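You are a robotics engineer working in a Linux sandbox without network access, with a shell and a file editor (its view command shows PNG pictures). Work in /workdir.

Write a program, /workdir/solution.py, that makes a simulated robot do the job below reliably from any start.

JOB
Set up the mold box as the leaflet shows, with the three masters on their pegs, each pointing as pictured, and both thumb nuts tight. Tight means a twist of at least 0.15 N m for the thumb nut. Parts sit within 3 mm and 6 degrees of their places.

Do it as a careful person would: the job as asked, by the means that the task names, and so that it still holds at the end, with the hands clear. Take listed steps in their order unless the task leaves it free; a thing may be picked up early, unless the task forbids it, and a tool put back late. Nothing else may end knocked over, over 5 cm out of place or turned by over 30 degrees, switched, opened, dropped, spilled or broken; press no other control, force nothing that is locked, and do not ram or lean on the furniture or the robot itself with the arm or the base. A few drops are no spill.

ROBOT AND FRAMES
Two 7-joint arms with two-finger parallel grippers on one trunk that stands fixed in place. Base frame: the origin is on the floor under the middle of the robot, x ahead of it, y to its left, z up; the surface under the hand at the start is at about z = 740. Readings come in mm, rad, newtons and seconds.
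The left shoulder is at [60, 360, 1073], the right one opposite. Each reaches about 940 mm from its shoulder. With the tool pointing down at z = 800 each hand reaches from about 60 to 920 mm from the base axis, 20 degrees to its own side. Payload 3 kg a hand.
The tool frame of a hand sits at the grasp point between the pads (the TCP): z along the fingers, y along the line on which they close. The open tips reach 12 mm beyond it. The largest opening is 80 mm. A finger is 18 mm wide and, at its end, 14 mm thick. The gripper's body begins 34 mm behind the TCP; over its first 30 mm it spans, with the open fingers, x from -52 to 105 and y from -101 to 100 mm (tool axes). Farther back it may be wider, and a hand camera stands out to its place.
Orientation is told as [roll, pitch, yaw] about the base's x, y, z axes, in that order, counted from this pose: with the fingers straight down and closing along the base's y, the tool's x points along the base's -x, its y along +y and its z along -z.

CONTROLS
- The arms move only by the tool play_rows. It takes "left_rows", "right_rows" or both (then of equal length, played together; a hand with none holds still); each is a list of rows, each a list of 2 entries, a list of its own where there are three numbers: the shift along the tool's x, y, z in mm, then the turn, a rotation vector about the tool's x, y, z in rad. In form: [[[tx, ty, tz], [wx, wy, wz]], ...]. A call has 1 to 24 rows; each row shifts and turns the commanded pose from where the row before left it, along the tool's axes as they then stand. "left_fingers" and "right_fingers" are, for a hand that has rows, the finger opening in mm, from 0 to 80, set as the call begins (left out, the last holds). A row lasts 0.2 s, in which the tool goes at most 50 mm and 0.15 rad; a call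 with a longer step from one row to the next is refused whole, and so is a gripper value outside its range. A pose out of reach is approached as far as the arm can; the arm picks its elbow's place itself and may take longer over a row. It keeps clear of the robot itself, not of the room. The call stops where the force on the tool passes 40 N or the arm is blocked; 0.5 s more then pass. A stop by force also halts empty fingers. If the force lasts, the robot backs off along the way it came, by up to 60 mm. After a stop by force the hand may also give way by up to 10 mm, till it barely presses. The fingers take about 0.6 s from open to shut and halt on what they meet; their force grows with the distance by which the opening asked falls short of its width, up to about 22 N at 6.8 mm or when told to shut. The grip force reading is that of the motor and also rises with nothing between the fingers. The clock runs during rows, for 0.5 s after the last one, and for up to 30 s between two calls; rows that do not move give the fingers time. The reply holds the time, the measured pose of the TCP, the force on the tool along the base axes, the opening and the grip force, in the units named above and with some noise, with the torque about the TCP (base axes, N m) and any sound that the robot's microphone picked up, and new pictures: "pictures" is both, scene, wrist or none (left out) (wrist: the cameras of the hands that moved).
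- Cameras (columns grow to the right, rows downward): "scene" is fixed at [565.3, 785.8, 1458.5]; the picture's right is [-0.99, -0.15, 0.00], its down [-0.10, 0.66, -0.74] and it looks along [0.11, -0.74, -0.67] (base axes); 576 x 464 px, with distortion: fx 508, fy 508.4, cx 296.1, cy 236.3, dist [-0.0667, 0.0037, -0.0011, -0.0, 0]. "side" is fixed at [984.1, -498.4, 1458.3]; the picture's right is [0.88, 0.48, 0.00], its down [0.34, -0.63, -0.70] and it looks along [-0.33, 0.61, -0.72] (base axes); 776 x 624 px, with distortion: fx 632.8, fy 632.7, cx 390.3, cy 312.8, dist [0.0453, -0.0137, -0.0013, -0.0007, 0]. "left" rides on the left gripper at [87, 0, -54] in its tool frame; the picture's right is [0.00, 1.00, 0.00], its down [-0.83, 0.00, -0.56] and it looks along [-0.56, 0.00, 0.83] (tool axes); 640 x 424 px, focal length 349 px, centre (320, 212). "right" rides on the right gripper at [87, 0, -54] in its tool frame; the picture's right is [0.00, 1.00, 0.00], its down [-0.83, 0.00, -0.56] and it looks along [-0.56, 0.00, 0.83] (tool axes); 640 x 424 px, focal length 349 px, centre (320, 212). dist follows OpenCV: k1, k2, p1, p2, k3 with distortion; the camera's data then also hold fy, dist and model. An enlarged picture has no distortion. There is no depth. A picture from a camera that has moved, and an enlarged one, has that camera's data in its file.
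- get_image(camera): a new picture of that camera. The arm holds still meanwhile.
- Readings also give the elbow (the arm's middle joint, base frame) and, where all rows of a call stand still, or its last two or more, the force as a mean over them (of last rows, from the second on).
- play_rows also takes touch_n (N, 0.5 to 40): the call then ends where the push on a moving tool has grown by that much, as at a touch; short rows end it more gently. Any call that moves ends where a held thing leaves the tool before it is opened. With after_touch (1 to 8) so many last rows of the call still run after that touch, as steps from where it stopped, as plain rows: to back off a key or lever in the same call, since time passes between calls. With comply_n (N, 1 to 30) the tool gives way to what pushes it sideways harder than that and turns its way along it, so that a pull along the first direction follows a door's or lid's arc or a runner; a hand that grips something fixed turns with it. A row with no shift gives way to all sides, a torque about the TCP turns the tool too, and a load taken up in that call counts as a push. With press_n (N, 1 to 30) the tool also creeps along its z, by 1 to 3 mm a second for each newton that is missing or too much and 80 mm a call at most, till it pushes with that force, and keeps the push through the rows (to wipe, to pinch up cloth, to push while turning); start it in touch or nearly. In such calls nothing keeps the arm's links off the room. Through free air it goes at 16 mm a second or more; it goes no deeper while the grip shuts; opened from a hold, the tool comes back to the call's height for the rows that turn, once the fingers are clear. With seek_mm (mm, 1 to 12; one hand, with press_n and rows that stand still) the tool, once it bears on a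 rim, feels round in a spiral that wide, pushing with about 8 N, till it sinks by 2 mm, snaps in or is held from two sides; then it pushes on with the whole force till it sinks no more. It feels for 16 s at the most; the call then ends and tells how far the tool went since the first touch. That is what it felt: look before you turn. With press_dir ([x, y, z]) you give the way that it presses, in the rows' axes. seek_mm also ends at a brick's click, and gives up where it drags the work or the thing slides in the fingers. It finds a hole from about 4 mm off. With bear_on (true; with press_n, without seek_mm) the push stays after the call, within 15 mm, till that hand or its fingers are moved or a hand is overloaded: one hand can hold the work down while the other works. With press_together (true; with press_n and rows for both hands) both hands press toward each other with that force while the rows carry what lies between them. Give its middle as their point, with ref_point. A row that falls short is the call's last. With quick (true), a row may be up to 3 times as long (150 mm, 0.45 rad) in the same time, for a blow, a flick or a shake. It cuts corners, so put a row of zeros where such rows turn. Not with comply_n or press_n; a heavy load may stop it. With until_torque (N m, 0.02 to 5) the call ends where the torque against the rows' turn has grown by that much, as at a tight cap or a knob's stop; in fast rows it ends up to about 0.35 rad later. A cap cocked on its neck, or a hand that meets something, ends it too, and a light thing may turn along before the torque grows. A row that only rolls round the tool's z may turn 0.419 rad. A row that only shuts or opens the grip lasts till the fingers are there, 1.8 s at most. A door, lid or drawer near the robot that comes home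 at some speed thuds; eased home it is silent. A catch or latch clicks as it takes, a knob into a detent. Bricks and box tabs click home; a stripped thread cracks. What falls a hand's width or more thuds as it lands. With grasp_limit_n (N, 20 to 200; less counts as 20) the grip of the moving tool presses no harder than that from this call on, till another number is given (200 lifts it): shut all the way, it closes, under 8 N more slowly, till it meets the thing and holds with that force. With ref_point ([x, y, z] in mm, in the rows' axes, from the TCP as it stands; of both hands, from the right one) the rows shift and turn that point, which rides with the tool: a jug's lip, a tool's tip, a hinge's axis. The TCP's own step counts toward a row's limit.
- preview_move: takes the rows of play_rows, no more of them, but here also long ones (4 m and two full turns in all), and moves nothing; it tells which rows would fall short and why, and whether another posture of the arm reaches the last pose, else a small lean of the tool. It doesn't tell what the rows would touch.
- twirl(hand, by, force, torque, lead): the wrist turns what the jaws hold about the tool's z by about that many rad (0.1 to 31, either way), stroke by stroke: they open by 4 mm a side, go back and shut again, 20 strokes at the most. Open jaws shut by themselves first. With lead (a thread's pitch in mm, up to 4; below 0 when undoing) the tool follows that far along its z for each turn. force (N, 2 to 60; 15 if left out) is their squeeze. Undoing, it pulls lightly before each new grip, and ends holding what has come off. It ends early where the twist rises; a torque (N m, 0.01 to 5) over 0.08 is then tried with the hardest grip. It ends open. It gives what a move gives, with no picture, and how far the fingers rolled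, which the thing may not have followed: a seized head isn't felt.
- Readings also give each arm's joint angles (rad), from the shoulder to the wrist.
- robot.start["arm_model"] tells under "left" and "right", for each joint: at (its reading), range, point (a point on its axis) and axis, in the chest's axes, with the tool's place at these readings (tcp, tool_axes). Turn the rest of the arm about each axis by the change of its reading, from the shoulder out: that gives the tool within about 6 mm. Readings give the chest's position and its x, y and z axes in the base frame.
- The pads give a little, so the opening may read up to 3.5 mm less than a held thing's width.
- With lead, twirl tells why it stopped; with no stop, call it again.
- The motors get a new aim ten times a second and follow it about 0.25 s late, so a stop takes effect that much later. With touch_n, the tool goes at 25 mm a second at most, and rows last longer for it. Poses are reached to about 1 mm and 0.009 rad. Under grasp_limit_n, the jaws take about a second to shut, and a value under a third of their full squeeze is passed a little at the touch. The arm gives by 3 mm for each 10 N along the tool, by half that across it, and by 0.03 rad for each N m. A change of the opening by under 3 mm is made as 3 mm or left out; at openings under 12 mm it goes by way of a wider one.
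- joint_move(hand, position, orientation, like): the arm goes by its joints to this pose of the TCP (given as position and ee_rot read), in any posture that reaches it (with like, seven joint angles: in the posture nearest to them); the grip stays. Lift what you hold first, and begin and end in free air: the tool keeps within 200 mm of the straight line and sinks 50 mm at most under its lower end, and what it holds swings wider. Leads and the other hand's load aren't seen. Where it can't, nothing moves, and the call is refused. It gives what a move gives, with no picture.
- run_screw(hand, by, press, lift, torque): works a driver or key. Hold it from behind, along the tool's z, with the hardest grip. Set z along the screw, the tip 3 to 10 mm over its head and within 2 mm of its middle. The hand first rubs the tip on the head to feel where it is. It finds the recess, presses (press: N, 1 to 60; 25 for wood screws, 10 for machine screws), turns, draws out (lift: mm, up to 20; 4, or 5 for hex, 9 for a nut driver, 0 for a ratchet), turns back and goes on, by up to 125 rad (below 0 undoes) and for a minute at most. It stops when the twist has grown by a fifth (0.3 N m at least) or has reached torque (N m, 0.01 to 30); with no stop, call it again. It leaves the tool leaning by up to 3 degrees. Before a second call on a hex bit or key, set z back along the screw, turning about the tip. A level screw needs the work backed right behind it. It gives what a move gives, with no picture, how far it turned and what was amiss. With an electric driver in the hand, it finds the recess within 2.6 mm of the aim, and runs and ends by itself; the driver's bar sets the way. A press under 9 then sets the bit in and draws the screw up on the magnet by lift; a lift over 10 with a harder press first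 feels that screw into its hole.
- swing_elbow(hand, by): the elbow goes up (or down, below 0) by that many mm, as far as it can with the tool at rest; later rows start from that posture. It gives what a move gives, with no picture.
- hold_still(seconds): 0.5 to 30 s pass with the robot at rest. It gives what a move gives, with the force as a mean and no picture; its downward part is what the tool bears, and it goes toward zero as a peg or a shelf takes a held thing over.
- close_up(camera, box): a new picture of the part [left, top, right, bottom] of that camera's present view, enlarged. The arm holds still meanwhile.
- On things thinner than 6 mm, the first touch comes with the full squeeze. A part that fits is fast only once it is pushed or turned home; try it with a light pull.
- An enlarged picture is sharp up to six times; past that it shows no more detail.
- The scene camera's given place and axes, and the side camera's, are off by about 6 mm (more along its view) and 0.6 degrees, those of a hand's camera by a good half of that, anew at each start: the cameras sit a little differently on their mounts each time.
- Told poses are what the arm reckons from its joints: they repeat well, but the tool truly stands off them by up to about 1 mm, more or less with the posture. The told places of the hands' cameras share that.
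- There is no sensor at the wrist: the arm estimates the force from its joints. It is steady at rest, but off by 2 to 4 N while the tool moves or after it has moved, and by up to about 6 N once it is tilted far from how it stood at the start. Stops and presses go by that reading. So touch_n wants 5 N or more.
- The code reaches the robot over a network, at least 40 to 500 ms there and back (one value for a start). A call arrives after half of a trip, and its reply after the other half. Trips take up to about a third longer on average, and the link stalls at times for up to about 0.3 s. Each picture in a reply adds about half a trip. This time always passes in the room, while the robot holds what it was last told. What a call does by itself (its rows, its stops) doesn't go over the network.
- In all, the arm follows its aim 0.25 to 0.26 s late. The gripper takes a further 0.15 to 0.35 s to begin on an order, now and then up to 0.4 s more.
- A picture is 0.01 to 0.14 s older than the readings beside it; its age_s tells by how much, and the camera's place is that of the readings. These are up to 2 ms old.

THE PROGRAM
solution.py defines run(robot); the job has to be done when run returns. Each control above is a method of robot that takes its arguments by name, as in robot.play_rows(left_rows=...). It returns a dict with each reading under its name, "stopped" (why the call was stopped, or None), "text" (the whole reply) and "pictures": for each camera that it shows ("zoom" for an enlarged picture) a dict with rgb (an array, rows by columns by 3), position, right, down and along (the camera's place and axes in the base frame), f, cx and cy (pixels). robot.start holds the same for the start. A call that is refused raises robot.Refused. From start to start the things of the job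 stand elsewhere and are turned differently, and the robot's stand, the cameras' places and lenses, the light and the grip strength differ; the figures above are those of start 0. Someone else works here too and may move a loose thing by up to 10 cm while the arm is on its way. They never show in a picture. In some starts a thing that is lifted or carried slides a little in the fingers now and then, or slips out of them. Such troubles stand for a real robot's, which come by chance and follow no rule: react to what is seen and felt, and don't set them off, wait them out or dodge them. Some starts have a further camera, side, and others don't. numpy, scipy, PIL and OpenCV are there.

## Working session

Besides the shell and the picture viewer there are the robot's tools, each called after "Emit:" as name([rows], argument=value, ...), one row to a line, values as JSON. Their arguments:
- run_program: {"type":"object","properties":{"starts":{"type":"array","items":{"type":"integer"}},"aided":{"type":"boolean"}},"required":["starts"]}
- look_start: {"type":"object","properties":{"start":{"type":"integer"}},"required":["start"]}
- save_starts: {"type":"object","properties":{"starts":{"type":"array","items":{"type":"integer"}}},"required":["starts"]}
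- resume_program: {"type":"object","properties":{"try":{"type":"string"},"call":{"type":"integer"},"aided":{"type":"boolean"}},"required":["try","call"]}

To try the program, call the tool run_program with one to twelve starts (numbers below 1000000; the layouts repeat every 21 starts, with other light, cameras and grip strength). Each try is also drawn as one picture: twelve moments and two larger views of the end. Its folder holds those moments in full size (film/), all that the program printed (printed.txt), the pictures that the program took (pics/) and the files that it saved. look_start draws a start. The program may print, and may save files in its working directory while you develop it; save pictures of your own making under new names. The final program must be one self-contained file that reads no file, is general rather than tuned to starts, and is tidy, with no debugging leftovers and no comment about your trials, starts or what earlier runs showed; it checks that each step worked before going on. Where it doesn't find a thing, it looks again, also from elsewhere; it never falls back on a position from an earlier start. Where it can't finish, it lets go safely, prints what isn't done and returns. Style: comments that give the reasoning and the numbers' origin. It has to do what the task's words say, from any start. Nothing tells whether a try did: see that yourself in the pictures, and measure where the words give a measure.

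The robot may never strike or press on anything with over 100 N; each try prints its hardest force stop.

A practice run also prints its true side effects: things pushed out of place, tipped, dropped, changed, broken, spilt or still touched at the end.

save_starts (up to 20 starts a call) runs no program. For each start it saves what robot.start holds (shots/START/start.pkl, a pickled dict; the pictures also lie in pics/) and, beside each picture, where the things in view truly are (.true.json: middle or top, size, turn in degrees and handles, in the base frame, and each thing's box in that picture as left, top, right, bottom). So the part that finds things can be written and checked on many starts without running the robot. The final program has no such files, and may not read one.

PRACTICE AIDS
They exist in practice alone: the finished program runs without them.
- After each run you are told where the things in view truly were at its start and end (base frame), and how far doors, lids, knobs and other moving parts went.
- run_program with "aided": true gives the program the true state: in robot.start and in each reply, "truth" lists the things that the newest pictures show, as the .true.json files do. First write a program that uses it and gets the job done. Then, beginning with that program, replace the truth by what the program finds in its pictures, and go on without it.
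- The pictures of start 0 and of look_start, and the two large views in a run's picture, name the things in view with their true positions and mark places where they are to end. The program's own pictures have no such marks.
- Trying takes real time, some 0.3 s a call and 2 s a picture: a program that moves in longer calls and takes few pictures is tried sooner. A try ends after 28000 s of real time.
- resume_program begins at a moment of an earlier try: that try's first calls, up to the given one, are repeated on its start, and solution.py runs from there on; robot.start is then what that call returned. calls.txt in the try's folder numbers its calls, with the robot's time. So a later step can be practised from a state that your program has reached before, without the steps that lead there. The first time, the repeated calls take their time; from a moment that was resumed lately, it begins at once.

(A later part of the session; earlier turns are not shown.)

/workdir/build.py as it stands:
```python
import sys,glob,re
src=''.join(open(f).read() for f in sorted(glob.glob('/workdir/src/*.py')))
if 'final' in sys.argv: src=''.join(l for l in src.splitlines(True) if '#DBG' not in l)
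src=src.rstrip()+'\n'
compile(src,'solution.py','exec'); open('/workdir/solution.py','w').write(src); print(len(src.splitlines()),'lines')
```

```bash
cd /workdir && cp solution.py tmp/solution_027.py && python build.py final && sed -n 1,330p solution.py
```

```text
2467 lines
import collections
import copy
import math

import cv2
import numpy as np
from scipy.linalg import block_diag
from scipy.optimize import least_squares
from scipy.spatial.transform import Rotation

# ---------------------------------------------------------------------------
# Rigid motions. Poses are 4x4 matrices; lengths are mm, angles rad.
# ---------------------------------------------------------------------------

DEG = math.pi / 180
TABLE_Z = 740.0
DOWN = np.diag([-1.0, 1.0, -1.0])  # the tool's axes at roll = pitch = yaw = 0


def turn(vector):
    return cv2.Rodrigues(np.asarray(vector, float))[0]


def turn_of(matrix):
    return Rotation.from_matrix(matrix).as_rotvec()


def about_z(angle):
    c, s = math.cos(angle), math.sin(angle)
    return np.array([[c, -s, 0], [s, c, 0], [0, 0, 1.0]])


def pose(position=(0, 0, 0), axes=None):
    out = np.eye(4)
    out[:3, 3] = position
    if axes is not None:
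        out[:3, :3] = axes
    return out


def inverse(p):
    return pose(-p[:3, :3].T @ p[:3, 3], p[:3, :3].T)


def apply(p, points):
    return np.asarray(points, float) @ p[:3, :3].T + p[:3, 3]


def shifted(p, by):
    """The pose, or each of an array of them, moved along the base's axes."""
    return pose(by) @ p


def raised(p, by):
    return shifted(p, (0, 0, by))


def unit(v):
    v = np.asarray(v, float)
    return v / np.maximum(np.linalg.norm(v, axis=-1, keepdims=True), 1e-12)


def wrap(angle, period=2 * math.pi):
    return (angle + period / 2) % period - period / 2


def heading(p):
    return math.atan2(p[1, 0], p[0, 0])


def tilt(p):
    """Angle between the pose's z and straight up."""
    return math.acos(np.clip(p[2, 2], -1, 1))


def swing(a, b):
    """The smallest rotation that takes the direction a to b."""
    axis = np.cross(a, b)
    if np.linalg.norm(axis) < 1e-9 and np.dot(a, b) < 0:
        return turn(math.pi * unit(np.cross(a, (0.6, 0.8, 0.01))))
    return turn(unit(axis) * math.atan2(np.linalg.norm(axis), np.dot(a, b)))


def apart(a, b):
    """Distance and angle between two poses."""
    return (np.linalg.norm(a[:3, 3] - b[:3, 3]),
            np.linalg.norm(turn_of(a[:3, :3].T @ b[:3, :3])))


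def tool_axes(yaw, lean=0.0):
    """Fingers down; a positive lean about the closing line lifts the camera."""
    return about_z(yaw) @ DOWN @ turn((0, lean, 0))


# ---------------------------------------------------------------------------
# The arms
# ---------------------------------------------------------------------------

# Link lengths, from the joint points in robot.start["arm_model"].
UPPER_ARM, FOREARM, WRIST_OFFSET, WRIST_TO_TCP = 326.6, 392.8, 88.0, 207.0
FOREARM_KINK = math.atan2(82.5, 384.0)  # joint 5's axis against the elbow-wrist line
FULL_STRETCH = UPPER_ARM + FOREARM
# Where a hand camera is meant to sit on its tool (the brief's figures).
CAMERA_NOMINAL = pose((87, 0, -54), np.array(
    [[0, 1, 0], [-0.8269, 0, -0.5623], [-0.5623, 0, 0.8269]]).T)


class Trouble(Exception):
    """A step didn't work; the caller looks again and retries, or gives up."""


class View:
    """A picture with its pinhole camera, and the hand's state if it rides on one."""

    def __init__(self, picture, arm):
        self.rgb = np.asarray(picture["rgb"], np.float32)
        self.f, self.centre = picture["f"], np.array([picture["cx"], picture["cy"]])
        self.tool = told_camera(picture) @ inverse(arm.told_mount)
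        self.camera = self.tool @ arm.mount
        self.opening, self.hand, self.table = arm.opening, arm.name, arm.table
        self.size = np.array(self.rgb.shape[1::-1])
        self.cache = {}

    def project(self, points):
        """Pixels (whole numbers are pixel centres) and depths of base-frame points."""
        local = apply(inverse(self.camera), points)
        depth = local[..., 2]
        pixels = self.f * local[..., :2] / np.maximum(depth, 1.0)[..., None]
        return pixels + self.centre - 0.5, depth

    def rays(self, pixels):
        xy = (np.asarray(pixels, float) + 0.5 - self.centre) / self.f
        return unit(np.concatenate([xy, np.ones_like(xy[..., :1])], -1) @ self.camera[:3, :3].T)

    def on_level(self, pixels, z):
        rays, eye = self.rays(pixels), self.camera[:3, 3]
        return eye + rays * ((z - eye[2]) / np.minimum(rays[..., 2:], -1e-3))

    def shows(self, pixels, margin=0):
        return np.all((pixels >= margin) & (pixels <= self.size - 1 - margin), -1)


def told_camera(picture):
    axes = np.array([picture["right"], picture["down"], picture["along"]], float).T
    u, _, vt = np.linalg.svd(axes)
    return pose(picture["position"], u @ vt)


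class Arm:
    """Moves one hand to absolute poses and takes its camera's pictures."""

    def __init__(self, robot, name):
        self.robot, self.name = robot, name
        start = robot.start
        model = start["arm_model"][name]
        self.shoulder = np.array(start["chest position"]) + model["point"][0]
        # The left arm counts its last joint with the tool's yaw, the right against it.
        self.twist_sign = math.copysign(1, model["axis"][6][2])
        self.twist_range = sorted(self.twist_sign * q for q in model["range"][6])
        self.side = 1 if name == "left" else -1
        self.read(start)
        self.aim = self.at.copy()
        # The start's posture, with the elbow and the wrist's bend brought into one upright plane.
        self.rest = (self.joints * (0, 1, 0, 1, 0, 1, 0)).tolist()
        self.shunned = []  # poses that it has failed to get to
        picture = start["pictures"][name]
        self.lens = picture["f"], np.array(np.shape(picture["rgb"])[1::-1])
        self.told_mount = inverse(self.at) @ told_camera(picture)
        self.mount = self.told_mount.copy()
        self.table = None  # the table's colour as this hand's camera has it
        self.load = None  # the part in the fingers, its pose in the tool's frame

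    def read(self, reply):
        axes = Rotation.from_euler("xyz", reply[self.name + "_ee_rot"]).as_matrix() @ DOWN
        self.at = pose(reply[self.name + "_position"], axes)
        self.opening = reply[self.name + "_gripper_width"]
        self.force = np.array(reply[self.name + "_force"], float)
        self.torque = np.array(reply[self.name + "_wrist_torque"], float)
        self.joints = np.array(reply[self.name + "_joint angles"], float)
        self.twist = self.twist_sign * self.joints[6]
        self.reply = reply

    def posture(self, tools):
        """For tool poses: mm of stretch to spare, the last joint's twist, the wrist's bend and its place.

        The elbow is taken to stand in the upright plane through shoulder and wrist, which
        is how the arm carries it over this table. The bend is below 0 where the hand points
        above the forearm's line: joint 6 allows only 0.58 rad of that before the wrist turns over.
        """
        tools = np.asarray(tools)
        x, z = tools[..., :3, 0], tools[..., :3, 2]
        behind = tools[..., :3, 3] - WRIST_TO_TCP * z - self.shoulder
        fore = unit(behind * (1, 1, 0))
        for _ in range(6):
            across = unit(np.cross((0, 0, 1), fore))
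            below = np.cross(across, fore)
            down, aside = np.sum(z * below, -1), np.abs(np.sum(z * across, -1))
            # With hand and forearm nearly in line, the wrist's offset keeps to the upper side.
            out = fore - np.maximum(0, 0.35 - down - aside)[..., None] * below
            out = unit(out - z * np.sum(out * z, -1, keepdims=True))
            wrist = behind - WRIST_OFFSET * out
            span = np.linalg.norm(wrist, axis=-1)
            elbow = np.arccos(np.clip((span ** 2 + FOREARM ** 2 - UPPER_ARM ** 2)
                                      / (2 * span * FOREARM), -1, 1))
            slope = (np.arcsin(wrist[..., 2] / span) - elbow - FOREARM_KINK)[..., None]
            fore = unit(wrist * (1, 1, 0)) * np.cos(slope) + np.sin(slope) * (0, 0, 1)
        twist = np.arctan2(np.sum(np.cross(out, x) * z, -1), -np.sum(out * x, -1))
        middle = np.mean(self.twist_range)
        return FULL_STRETCH - span, middle + wrap(twist - middle), down + 0.4 * aside, self.shoulder + wrist

    @property
    def drift(self):
        """How far (rad) the elbow has swung out of that plane, or the wrist beyond a quarter turn.

        The arm has a joint to spare, which wanders with every straight move."""
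        return max(abs(self.joints[2]), abs(self.joints[4]) - 1.1)

    def path(self, start, goal, step):
        """Poses on the straight way, turning the way round that the last joint allows."""
        leans = [turn_of(swing((0, 0, -1), p[:3, 2])) for p in (start, goal)]
        yaws = [heading(turn(-lean) @ p[:3, :3] @ DOWN) for lean, p in zip(leans, (start, goal))]
        bearings = [math.atan2(*(p[:2, 3] - self.shoulder[:2])[::-1]) for p in (start, goal)]
        twists = self.posture([start, goal])[1]
        rough = twists[1] - twists[0] + bearings[1] - bearings[0]
        spin = rough + wrap(yaws[1] - yaws[0] - rough)
        shift = goal[:3, 3] - start[:3, 3]
        # A row may turn 0.15 rad at most.
        count = max(1, math.ceil(np.linalg.norm(shift) / step),
                    math.ceil(math.hypot(spin, np.linalg.norm(leans[1] - leans[0])) / 0.125))
        return [pose(start[:3, 3] + k * shift,
                     turn(leans[0] + k * (leans[1] - leans[0])) @ tool_axes(yaws[0] + k * spin))
                for k in np.arange(1, count + 1) / count]

    def play(self, poses, fingers=None, **options):
        """Runs through the poses; returns why the arm stopped early, or None."""
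        if fingers is not None:
            options[self.name + "_fingers"] = float(np.clip(fingers, 0, 80))
        for first in range(0, len(poses), 24):
            rows, last = [], self.aim
            for p in poses[first:first + 24]:
                change = inverse(last) @ p
                rows.append(np.round([change[:3, 3], turn_of(change[:3, :3])], 6).tolist())
                last = p
            self.command(self.robot.play_rows, **{self.name + "_rows": rows}, **options)
            self.aim = last
            distance, angle = apart(self.at, self.aim)
            # Rows count from the commanded pose. It is kept while the arm follows it within its
            # 1 mm and 0.009 rad, or gives way to a push; else the robot has put it where the tool is.
            distance -= options.get("touch_n", 0) / 2
            if self.reply["stopped"] or distance > 3.5 or angle > 0.035 or "press_n" in options:
                self.aim = self.at.copy()
            if self.reply["stopped"]:
                return self.reply["stopped"]
            if (distance > 8 or angle > 0.07) and "press_n" not in options:
                self.shunned.append(poses[-1])
                return "it fell short"
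        return None

    def command(self, control, **arguments):
        try:
            self.read(control(**arguments))
        except self.robot.Refused as refusal:
            raise Trouble(f"a move was refused: {refusal}") from refusal

    def raise_elbow(self):
        """Swings an elbow that has drifted back up; the hand stays where it is."""
        if abs(self.joints[2]) > 0.6:
            self.command(self.robot.swing_elbow, hand=self.name, by=300)
            self.aim = self.at.copy()

    def unwind(self, position):
        """Goes by the joints to hang upright at this position, in the posture of rest, and returns
        whether it got there. A shoulder that has turned over needs a way by a place farther out."""
        for stops in ([0], [140, 0], [240, 0]):
            try:
                for ahead in stops:
                    self.command(self.robot.joint_move, hand=self.name, orientation=[0, 0, 0], like=self.rest,
                                 position=[position[0] + ahead, *position[1:]])
                    self.aim = self.at.copy()
                return True
            except Trouble:
                continue
        return False

    def move(self, *goals, step=45.0, fingers=None, **options):
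        poses, last = [], self.aim
        for goal in goals:
            poses += self.path(last, goal, step)
            last = goal
        return self.play(poses, fingers, **options)

    def creep(self, goal, step=10.0, **options):
        """A short move that allows for the lag of half a millimetre that friction leaves."""
        return self.move(goal @ inverse(self.at) @ self.aim, step=step, **options)

    def roll(self, angle, step, **options):
        """Turns the tool about its own z; pointing down, a positive angle is clockwise."""
        count = max(1, math.ceil(abs(angle) / step))
        return self.play([self.aim @ pose(axes=about_z(angle * (k + 1) / count)) for k in range(count)], **options)

    def press(self, force, rows=3, **options):
        """Pushes straight down with this force, however the tool leans."""
        return self.play([self.aim] * rows, press_n=force, press_dir=(-self.aim[2, :3]).tolist(), **options)

    def set_fingers(self, opening):
        # The gripper may take 0.75 s to begin and 0.6 s to travel; the call adds 0.5 s.
        self.play([self.aim] * 4, opening)

    def picture(self):
        reply = self.robot.get_image(camera=self.name)
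        return View(reply["pictures"][self.name], self)

    def close_up(self, point, radius):
        """An enlarged picture of what lies within the radius of the point."""
        x, y, depth = apply(inverse(self.at @ self.mount), point)
        f, size = self.lens
        # It gains detail up to six times.
        half = size * np.clip(f * radius / depth / size[1], 1 / 12, 1 / 2)
        middle = np.clip(f * np.array([x, y]) / depth + size / 2, half, size - half)
        reply = self.robot.close_up(camera=self.name, box=[int(v) for v in (*(middle - half), *(middle + half))])
        return View(reply["pictures"]["zoom"], self)


# ---------------------------------------------------------------------------
# Shapes: unions of prisms, with points along their edges to match to pictures
# ---------------------------------------------------------------------------


def rectangle(x0, x1, y0, y1):
    return np.array([[x0, y0], [x1, y0], [x1, y1], [x0, y1]], float)
```

```bash
cd /workdir && cat tmp/sl.sh; ls -d */ ; ls -d tries/027* runs/027* 2>/dev/null | head -20
```

```text
#!/bin/bash
# sl.sh RUN T0 T1 [all]
if [ -n "$4" ]; then P='NOMATCHXX'; else P="   <|  base [0-9]|stroke| free "; fi
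awk -v a=$2 -v b=$3 '{t=substr($1,2)+0} t>=a && t<=b' runs/$1/log.txt | grep -vE "$P" | cut -c1-${W:-170}
pics/
runs/
shots/
src/
start0/
tmp/
runs/027_start133
runs/027_start136
runs/027_start138
runs/027_start140
runs/027_start142
runs/027_start144
runs/027_start145
runs/027_start155
runs/027_start168
runs/027_start170
runs/027_start176
runs/027_start183
```

```bash
cd /workdir && sed -n 330,780p solution.py
```

```text
    return np.array([[x0, y0], [x1, y0], [x1, y1], [x0, y1]], float)


def arc(radius, centre=(0, 0), start=0, end=360, count=32):
    angles = np.linspace(start, end, count, endpoint=end - start < 360) * DEG
    return radius * np.c_[np.cos(angles), np.sin(angles)] + centre


def along_outline(outline, gap):
    """Points about `gap` apart along a closed outline, and its direction there."""
    sides = np.roll(outline, -1, 0) - outline
    ends = np.cumsum(np.linalg.norm(sides, axis=1))
    count = max(4, round(ends[-1] / gap))
    run = (np.arange(count) + 0.5) * ends[-1] / count
    k = np.searchsorted(ends, run)
    ways = unit(sides)[k]
    return outline[k] + sides[k] - ways * (ends[k] - run)[:, None], ways


def at_height(points, z):
    return np.c_[points, np.full(len(points), float(z))]


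class Prism:
    """A counter-clockwise outline drawn out from z0 to z1 in a frame of its own."""

    def __init__(self, outline, z0, z1, frame=None):
        self.outline, self.z0, self.z1 = np.asarray(outline, float), z0, z1
        self.frame = np.eye(4) if frame is None else frame
        self.corners = apply(self.frame, np.r_[at_height(self.outline, z0),
                                               at_height(self.outline, z1)])

    def blocks(self, points, eye):
        """Which points are inside the prism or hidden by it from the eye."""
        back = inverse(self.frame)
        a, b = apply(back, points), apply(back, eye)
        rise = b[2] - a[:, 2]
        rise[np.abs(rise) < 1e-6] = 1e-6
        t = np.clip([(self.z0 - a[:, 2]) / rise, (self.z1 - a[:, 2]) / rise], 0, 1)
        p, q = (a[:, :2] + k[:, None] * (b[:2] - a[:, :2]) for k in (t.min(0), t.max(0)))
        near = ((t[0] != t[1]) & np.all(np.maximum(p, q) > self.outline.min(0), 1)
                & np.all(np.minimum(p, q) < self.outline.max(0), 1))
        # Count the sides that the ray crosses, within the prism's height and beyond it.
        way = (q - p)[near][:, None] + (1e-7, 2e-7)
        to_side = self.outline - p[near][:, None]
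        sides = np.roll(self.outline, -1, 0) - self.outline
        slant = way[..., 0] * sides[:, 1] - way[..., 1] * sides[:, 0] + 1e-18
        on_ray = (to_side[..., 0] * sides[:, 1] - to_side[..., 1] * sides[:, 0]) / slant
        on_side = (to_side[..., 0] * way[..., 1] - to_side[..., 1] * way[..., 0]) / slant
        crossed = (on_side >= 0) & (on_side < 1) & (on_ray > 0)
        near[near] = np.any(crossed & (on_ray < 1), 1) | (crossed.sum(1) % 2 == 1)
        return near

    def edges(self, gap):
        """Rows of: point, direction, the two faces' normals, and 1 if the edge is sharp."""
        points, ways = along_outline(self.outline, gap)
        ways = at_height(ways, 0)
        outward, one = np.cross(ways, (0, 0, 1)), np.ones(len(points))
        rows = [np.c_[at_height(points, z), ways, outward, np.outer(one, (0, 0, up)), one]
                for z, up in ((self.z0, -1), (self.z1, 1))]
        after = at_height(unit(np.roll(self.outline, -1, 0) - self.outline), 0)
        before = np.roll(after, 1, 0)
        convex = np.cross(before, after)[:, 2] > 0
        count = max(1, round((self.z1 - self.z0) / gap))
        for z in self.z0 + (np.arange(count) + 0.5) * (self.z1 - self.z0) / count:
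            rows.append(np.c_[at_height(self.outline, z), np.tile((0, 0, 1), (len(after), 1)),
                              np.cross(before, (0, 0, 1)), np.cross(after, (0, 0, 1)),
                              np.sum(before * after, 1) < 0.8][convex])
        rows = np.concatenate(rows)
        rows[:, :3] = apply(self.frame, rows[:, :3])
        for k in (3, 6, 9):
            rows[:, k:k + 3] = rows[:, k:k + 3] @ self.frame[:3, :3].T
        return rows


def marking(outline, z, gap, up=1):
    """Edge rows for an outline on a face: a groove's rim, a hole, print."""
    points, ways = along_outline(np.asarray(outline, float), gap)
    normal = np.tile((0, 0, up), (len(points), 1))
    return np.c_[at_height(points, z), at_height(ways, 0), normal, normal, np.ones(len(points))]


class Shape:
    def __init__(self, prisms, gap, colour=None, markings=(), edged=None):
        self.prisms, self.colour = prisms, colour
        self.edges = np.concatenate([p.edges(gap) for p in prisms[:edged]] + list(markings))
        self.corners = np.concatenate([p.corners for p in prisms])

    def hides(self, place, points, eye):
        back = inverse(place)
        points, eye = apply(back, points), apply(back, eye)
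        return np.any([p.blocks(points, eye) for p in self.prisms], 0)

    def seen_edges(self, place, view, others=()):
        """Visible edge points: where, along, across (outward on the silhouette), kind.

        The kind is 1 on the silhouette, 0 on a crease, -1 on a marking.
        """
        eye, axes = view.camera[:3, 3], place[:3, :3]
        points = apply(place, self.edges[:, :3])
        ways, first, second = (self.edges[:, k:k + 3] @ axes.T for k in (3, 6, 9))
        sight = unit(eye - points)
        a, b = np.sum(first * sight, 1), np.sum(second * sight, 1)
        rim = (a > 0) != (b > 0)
        across = np.cross(sight, ways)
        pixels, depth = view.project(points)
        # An edge seen end on, or a crease at a face seen edge on, can't be placed.
        keep = ((rim | ((np.minimum(a, b) > 0.1) & (self.edges[:, 12] > 0)))
                & (np.linalg.norm(across, axis=1) > 0.25) & view.shows(pixels, 3) & (depth > 20))
        flat = np.sum(first * second, 1) > 0.9999
        kind = np.where(rim, 1, np.where(flat, -1, 0))[keep]
        points, ways, outward = points[keep], ways[keep], unit(first + second)[keep]
        across = unit(across[keep])
        across *= np.where(np.sum(across * outward, 1) < 0, -1, 1)[:, None]
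        if self.colour:  # a rim in front of the shape's own body has its colour on both sides
            beyond = points + across + 30 * unit(points - eye)
            kind[(kind > 0) & self.hides(place, beyond, eye)] = 0
        hidden = self.hides(place, points + 0.05 * outward, eye)
        for shape, where in others:
            hidden |= shape.hides(where, points + 0.3 * outward, eye)
        return points[~hidden], ways[~hidden], across[~hidden], kind[~hidden]


# ---------------------------------------------------------------------------
# The things of the job. All sizes are measured in rectified hand-camera pictures.
# ---------------------------------------------------------------------------

# The base's frame lies in the middle of its top face: x along its length, FRONT at -y.
BASE_TOP = TABLE_Z + 16
PEG_PITCH, PEG_HEIGHT = 34.0, 6.3
STUD_X, STUD_HEIGHT = 75.0, 63.0
SHORT_WALL_X, LONG_WALL_Y, GROOVE_DEPTH = 56.0, 36.0, 8.0
WALL_HEIGHT, WALL_THICKNESS = 48.0, 5.0
WALL_TOP = WALL_HEIGHT - GROOVE_DEPTH
BAR_TOP = WALL_TOP + 9.5
TRIANGLE = np.array([(-42, -49), (-36, -60.5), (-30, -49)])
# A prism drawn in x and z: its outline's y becomes z, its height runs along -y.
UPRIGHT = pose(axes=turn((math.pi / 2, 0, 0)))


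def mirrored(half):
    """A closed outline from its right half, given from the bottom up."""
    half = np.asarray(half, float)
    return np.r_[half, (half * (-1, 1))[::-1][half[::-1, 0] > 0]]


def block(x0, x1, y0, y1, z0, z1):
    return Prism(rectangle(min(x0, x1), max(x0, x1), min(y0, y1), max(y0, y1)), z0, z1)


def base_shape():
    x, y, w = SHORT_WALL_X, LONG_WALL_Y, 2.9  # half a groove's width at its rim
    quarter = np.array([(x + w, y - w), (90.6, y - w), (90.6, y + w), (x + w, y + w),
                        (x + w, 55.6), (x - w, 55.6), (x - w, y + w)])
    rims = [rectangle(w - x, x - w, w - y, y - w), mirrored(np.r_[(quarter * (1, -1))[::-1], quarter])]
    pegs = [k * PEG_PITCH for k in (-1, 0, 1)]
    prisms = [block(-102, 102, -68, 68, -16, 0)]
    prisms += [Prism(arc(3.0, (u, 0), count=16), 0, STUD_HEIGHT - 1) for u in (-STUD_X, STUD_X)]
    prisms += [block(u - 2.9, u + 2.9, -2.9, 2.9, 0, PEG_HEIGHT - 1.2) for u in pegs]
    marks = [marking(rim, 0, 3) for rim in rims] + [marking(TRIANGLE, 0, 1.5)]
    marks += [marking(rectangle(u - 2, u + 2, -2, 2), PEG_HEIGHT, 2) for u in pegs]
    return Shape(prisms, 3, None, marks, edged=3)


BASE = base_shape()
# The rack's and the board's frames lie on the table under their middles.
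RACK = Shape([block(-105, 105, -105, 105, 0, 14)], 4, "wood")
RACK_SLOTS = (-81, -27, 27, 81)  # short, long, short, long wall; they stand 5 mm up
BOARD = Shape([block(-105, 105, -90, 90, 0, 8)]
              + [block(20, 100, v - 3.8, v + 3.8, 8, 16) for v in (-25, 25)]
              + [Prism(arc(2.5, (-15, v), count=12), 8, 16) for v in (-35, 35)], 4, "wood", edged=1)
# The leaflet's frame lies under the middle of its foot, x to the reader's right. The
# A3 sheet leans back 30 degrees; its drawing "from above" is at 0.451 of full size.
SHEET = pose((0, 0, 5), turn((60 * DEG, 0, 0)))
DRAWING, DRAWING_SCALE = SHEET @ pose((150.5, 64, 0)), 0.451


def leaflet_shape():
    edge = marking(rectangle(-102, 102, -68, 68) * DRAWING_SCALE, 0, 1.5)
    edge[:, :3] = apply(DRAWING, edge[:, :3])
    for k in (3, 6, 9):
        edge[:, k:k + 3] = edge[:, k:k + 3] @ SHEET[:3, :3].T
    return Shape([Prism(rectangle(-210, 210, 0, 297), -0.5, 0, SHEET)], 6, None, [edge])


LEAFLET = leaflet_shape()
HALF_TURN = pose(axes=about_z(math.pi))


def jaws(closing, approach, centre, depths, cost=0.0, far_side=0.0):
    """Ways to hold a part, as (tool pose in the part's frame, cost).

    The pads close along `closing` at `centre`, with the TCP one of the `depths` short
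    of it (the first is the firmest). The hand may lean about the closing line, and may
    have its camera on either side; towards the part's middle that costs `far_side`.
    """
    ways = []
    for sign in (1, -1):
        y, z = sign * np.array(closing, float), np.array(approach, float)
        for lean in range(-90, 90, 6):
            axes = np.c_[np.cross(y, z), y, z] @ turn((0, lean * DEG, 0))
            extra = abs(lean) / 24 + far_side * (axes[0, 0] * centre[0] < 0)
            ways += [(pose(centre - depth * axes[:, 2], axes), cost + extra + 0.6 * k)
                     for k, depth in enumerate(depths)]
    return ways


def flank_jaws(degrees, centre, depths, cost=0.0, far_side=0.0):
    """Holds by the sides, from the part's top or, if it lies on that, from its underside.
    Those are only shallow, which leaves room for the hand that takes it over."""
    closing = (math.cos(degrees * DEG), math.sin(degrees * DEG), 0)
    return (jaws(closing, (0, 0, -1), centre, depths, cost, far_side)
            + jaws(closing, (0, 0, 1), centre, depths[-1:], cost))


class Kind(Shape):
    """A sort of loose part. Its frame lies in its underside, on its hole's axis.

    `alike` are the turns that leave it the same for the job, `looks` those that
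    only its socket tells apart.
    """

    def __init__(self, name, colour, prisms, ways, gap=1.5, markings=(), alike=(), looks=()):
        super().__init__(prisms, gap, colour, markings)
        self.name, self.alike, self.looks = name, [np.eye(4), *alike], [np.eye(4), *looks]
        self.middle = (self.corners.min(0) + self.corners.max(0)) / 2
        self.radius = np.linalg.norm(self.corners - self.middle, axis=1).max()
        self.points = np.r_[self.edges[:, :3], self.corners].astype(np.float32)
        self.holds = self.centred(*(np.array(column) for column in zip(*ways)))
        self.grips, self.widths, self.costs = self.holds

    def centred(self, grips, costs):
        """Those grips that have some of the part between the pads, moved along their closing
        lines to its middle; with their widths and costs."""
        # The pads are 18 mm wide, and reach from 6 mm behind the TCP to 11 beyond.
        x, y, z = np.moveaxis((self.points - grips[:, None, :3, 3]) @ grips[:, :3, :3], -1, 0)
        between = (np.abs(x) < 9) & (z > -6) & (z < 11)
        low, high = np.where(between, y, 99).min(1), np.where(between, y, -99).max(1)
        grips[:, :3, 3] += grips[:, :3, 1] * ((low + high) / 2)[:, None]
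        return [column[high > low] for column in (grips, high - low, costs)]


def master(name, colour, outline, holds, depths=(8, 10.5, 13.5), fold=1):
    """A master is 16 mm high, points along its +y and has a square socket underneath."""
    ways = [way for degrees, y, cost in holds for way in flank_jaws(degrees, (0, y, 8), depths, cost)]
    turns = [pose(axes=about_z(2 * math.pi * k / fold)) for k in range(fold)]
    return Kind(name, colour, [Prism(outline, 0, 16)], ways, 1.5,
                [marking(rectangle(-3.22, 3.22, -3.22, 3.22), 0, 0.8, -1)],
                looks=turns[1:] + [t @ pose((0, 0, 16), turn((0, math.pi, 0))) for t in turns])


def heart_outline():
    """The classic heart curve, 28 mm wide; the socket is 3.1 mm nearer the tip than its origin."""
    t = np.linspace(0, 2 * math.pi, 40, endpoint=False)
    y = 13 * np.cos(t) - 5 * np.cos(2 * t) - 2 * np.cos(3 * t) - np.cos(4 * t)
    return np.c_[14 * np.sin(t) ** 3, -0.875 * y - 3.1]


def wall(name, colour, length, slot_x, slots_up):
    """Slots go half way through and are chamfered where they open."""
    slot = np.array([(2.85 + 2, 0), (2.85, 2.5), (2.85, 24)])
    half = np.r_[slot * (-1, 1) + (slot_x, 0), slot[::-1] + (slot_x, 0),
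                 [(length / 2, 0), (length / 2, WALL_HEIGHT)]]
    if slots_up:
        half = (half * (1, -1) + (0, WALL_HEIGHT))[::-1]
    prism = Prism(mirrored(half), -WALL_THICKNESS / 2, WALL_THICKNESS / 2, UPRIGHT)
    ways = []
    for side in (-1, 1):
        # Held 20 mm off its middle, a wall lets the finger's root pass the stud beside it,
        # and the camera sees its near end.
        for x in (20,) if slots_up else (20, 35):
            ways += flank_jaws(90, (side * x, 0, 24), (22, 25), far_side=1.5)
        # A wall that lies flat can only be taken across its height.
        for face in (-1, 1):
            for x in (0, length / 2 - 30, length / 2 - 9):
                ways += jaws((0, 0, 1), (0, face, 0), (side * x, 0, 24), (6, 10.5))
    return Kind(name, colour, [prism], ways, 2.5, alike=[HALF_TURN])


def bar():
    """Its z = 0 is the underside of its body; the feet reach 4.5 mm lower."""
    prism = Prism(mirrored([(39.5, 0), (42, -4.5), (52, -4.5), (52, 9.5)]), -10, 10, UPRIGHT)
    ways = []
    for x in (-28, -14, 0, 14, 28):
        ways += flank_jaws(90, (x, 0, 4.75), (6.5, 9, 12), abs(x) / 28)
        ways += [way for face in (-1, 1) for way in jaws((0, 0, 1), (0, face, 0), (x, 0, 4.75), (9,))]
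    return Kind("clamp bar", "black", [prism], ways, 2,
                [marking(arc(3.6), 9.5, 1), marking(arc(3.6), 0, 1, -1)], alike=[HALF_TURN])


# The masters' holds: closing direction, where along their y, and a cost for the less steady.
HEART = master("heart", "red", heart_outline(), [(90, 0, 0), (0, -6.5, 0.3), (45, -4, 0.6), (135, -4, 0.6)])
STAR = master("star", "yellow", arc(1, start=90, end=450, count=10) * np.tile([[14.5], [8.7]], (5, 1)),
              [(90 + 72 * k, 0, 0) for k in range(5)], (11.5, 13.5), fold=5)
DROP = master("drop", "blue", np.r_[arc(11.4, (0, -2.35), 146.2, 393.8, 24), [(0, 18.15)]],
              [(0, -2.35, 0.2), (34, -2.35, 0), (146, -2.35, 0), (90, 0, 0.8)])
MASTERS = (HEART, STAR, DROP)
SHORT_WALL = wall("short wall", "white", 110, LONG_WALL_Y, True)
LONG_WALL = wall("long wall", "teal", 180, SHORT_WALL_X, False)
WALLS = (SHORT_WALL, LONG_WALL)
BAR = bar()
NUT = Kind("thumb nut", "yellow", [Prism(arc(12.5), 5, 14), Prism(arc(7, count=20), 0, 5)],
           [way for a in range(0, 180, 15) for way in flank_jaws(a, (0, 0, 9.5), (6, 8.5, 11))],
           1.5, [marking(arc(4.1), 14, 1), marking(arc(4.1), 0, 1, -1)],
           alike=[pose(axes=about_z(a * DEG)) for a in range(30, 360, 30)])


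def finger_prisms(opening):
    """The fingers as the hand's own camera has them in its way (tool frame)."""
    half = opening / 2
    profile = np.array([(0, 12), (0, -6.5), (7, -6.5), (11, -22), (11, -36), (27, -36),
                        (27, -20), (14.5, -6), (14.5, 12)]) + (half, 0)
    across = pose(axes=np.array([[0, 1, 0], [0, 0, 1], [1, 0, 0.0]]).T)
    return [Prism(profile, -9.3, 9.3, across), Prism((profile * (-1, 1))[::-1], -9.3, 9.3, across)]


def fingers_in(view):
    if view.opening is None:
        return []
    if "fingers" not in view.cache:
        view.cache["fingers"] = [(Shape(finger_prisms(view.opening), 30), view.tool)]
    return view.cache["fingers"]


def pad_lines(opening):
    """The black pads' sharpest lines: the seam to the white finger, the tip, the back edge.

    Returns them as a shape, and for each of its points the way into the black.
    """
    rows, inward, facing = [], [], np.tile((0.85, 0, -0.53), 2)
    for side in (-1, 1):
        for a, b, way in (((8.8, 9.42, -4.5), (8.8, 9.42, 7.5), (0, -side, 0)),
                          ((8.8, 2, 9.25), (8.8, 8, 9.25), (0, 0, -1)),
                          ((-8.8, 2, -5.7), (-8.8, 6, -5.7), (0, 0, 1))):
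            points = (np.linspace(a, b, 8) + (0, opening / 2, 0)) * (1, side, 1)
            rows += [np.r_[p, unit(points[1] - points[0]), facing, 1] for p in points]
            inward += [way] * 8
    return Shape([block(0, 1, 0, 1, -200, -199)], 9, None, [np.array(rows)], edged=0), np.array(inward)


# ---------------------------------------------------------------------------
# Colours, taken against the table's own, which cancels light, cast and exposure
# ---------------------------------------------------------------------------

# Ranges of hue (degrees), saturation and brightness, from samples of each material.
COLOURS = {
    "red": ((-28, 12), (0.40, 9), (0.12, 9)),
    "orange": ((8, 30), (0.45, 9), (0.45, 9)),
    "yellow": ((30, 64), (0.53, 9), (0.12, 9)),
    "teal": ((155, 203), (0.33, 9), (0.10, 9)),
    "blue": ((207, 250), (0.42, 9), (0.15, 9)),
    "table": ((-99, 999), (-1, 0.12), (0.8, 9)),
    "wood": ((18, 52), (0.16, 0.55), (0.45, 9)),
    "white": ((180, 275), (0.06, 0.3), (0.62, 9)),
    "dark": ((-99, 999), (-1, 0.42), (-1, 0.62)),
    "black": ((-99, 999), (-1, 0.45), (-1, 0.45)),
}


def table_colour(rgb, guess):
    """The median of the pixels that are about the table's guessed colour."""
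    ratios = np.log((rgb.reshape(-1, 3) + 1) / guess)
    level = ratios.mean(1, keepdims=True)
    like = (np.abs(ratios - level).max(1) < 0.06) & (np.abs(level[:, 0]) < 0.6)
    return np.median(rgb.reshape(-1, 3)[like], 0) if like.mean() > 0.03 else guess


def commonest_colour(views):
    """Most of the work area is bare table, so the median of its colour ratios is the table's."""
    spots = at_height(np.mgrid[540:860:8, -550:650:8].reshape(2, -1).T, TABLE_Z)
    colours = []
    for view in views:
        pixels = view.project(spots)[0]
        colours.append(sample(view.rgb, pixels[view.shows(pixels)][None])[0] + 1)
    colours = np.concatenate(colours)
    ratios = np.median(colours / colours[:, 1:2], 0)
    return table_colour(colours, ratios * np.percentile(colours[:, 1], 60))


def likeness(view, colour):
    """A picture from 0 to 1 of how well each pixel fits the colour."""
    if "hsv" not in view.cache:
        smooth = cv2.GaussianBlur(view.rgb, (0, 0), 0.7)
        balanced = smooth / table_colour(smooth[::4, ::4], view.table).astype(np.float32)
        view.cache["hsv"] = cv2.cvtColor(balanced, cv2.COLOR_RGB2HSV)
        view.cache["hsv"][..., 0] = (view.cache["hsv"][..., 0] + 60) % 360 - 60
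    if colour not in view.cache:
        # A bar's sheen (0.4) and its shadow (0.45) come close, so black fades slowly.
        widths = (8, 0.1, 0.3 if colour == "black" else 0.08)
        ramps = [np.minimum(values - low, high - values) / width + 0.5 for values, (low, high), width
                 in zip(cv2.split(view.cache["hsv"]), COLOURS[colour], widths)]
        view.cache[colour] = np.clip(np.min(ramps, 0), 0, 1)
    return view.cache[colour]


# ---------------------------------------------------------------------------
# Fitting a shape's pose to the edges in pictures
# ---------------------------------------------------------------------------


def sample(image, pixels):
    pixels = pixels.astype(np.float32)
    return cv2.remap(image, pixels[..., 0], pixels[..., 1], cv2.INTER_LINEAR,
                     borderMode=cv2.BORDER_REPLICATE)


def find_edges(shape, place, view, others, reach):
    """Searches across each visible edge, `reach` mm to either side.

    Returns the points, their across directions and kinds, the offsets (mm) and
    strengths (0 to 1) of the three best candidates, and the size of a pixel there.
    """
    points, ways, across, kind = shape.seen_edges(place, view, others)
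    if len(points) < 3:
        return None
    grain = view.project(points)[1] / view.f
    step = np.maximum(0.6 * grain, reach / 14)
    count = int(np.clip(np.max(reach / step), 4, 14)) + 3
    offsets = step[:, None] * np.arange(-count, count + 1)
    line = points[:, None] + offsets[..., None] * across[:, None]
    # Three lines side by side average the grain away.
    lines = [view.project(line + k * (step[:, None] * ways)[:, None])[0] for k in (-1.5, 0, 1.5)]
    colours = np.mean([sample(view.rgb, pixels) for pixels in lines], 0)
    contrast = np.linalg.norm(colours[:, 2:] - colours[:, :-2], axis=2)
    strength = contrast ** 2 / (contrast ** 2 + (5 + 0.06 * colours[:, 1:-1].mean(2)) ** 2)
    peak = (contrast[:, 2:-2] >= contrast[:, 1:-3]) & (contrast[:, 2:-2] > contrast[:, 3:-1])
    strength = strength[:, 2:-2] * peak * view.shows(lines[1][:, 3:-3], 1)
    if shape.colour:
        # The silhouette has the part's colour inside only, a crease on both sides.
        # Sheen washes the colour out, so an edge without it still counts a little.
        own = sample(likeness(view, shape.colour), lines[1])
        inner, outer = own[:, :-6], own[:, 6:]
        gate = np.select([kind[:, None] > 0, kind[:, None] == 0],
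                         [np.clip(1.5 * (inner - outer), 0, 1),
                          np.minimum(inner, outer)], np.maximum(inner, outer))
        strength *= 0.25 + 0.75 * gate
    # Beside a strong edge, the ripples of the lens's sharpening count for little.
    strength *= np.sqrt(contrast[:, 2:-2] / (1e-3 + cv2.dilate(contrast, np.ones((1, 9)))[:, 2:-2]))
    best = np.argsort(-strength, 1)[:, :3]
    before, top, after = (np.take_along_axis(contrast, best + k, 1) for k in (1, 2, 3))
    between = np.clip(0.5 * (after - before) / np.maximum(2 * top - before - after, 1e-3), -.5, .5)
    found = np.take_along_axis(offsets, best + 3, 1) + between * step[:, None]
    return points, across, kind, found, np.take_along_axis(strength, best, 1), grain


def nudged(place, change):
    """The pose after a small shift and turn (six numbers) in its own frame."""
    return place @ pose(change[:3], turn(change[3:6]))


def difference(place, reference):
```

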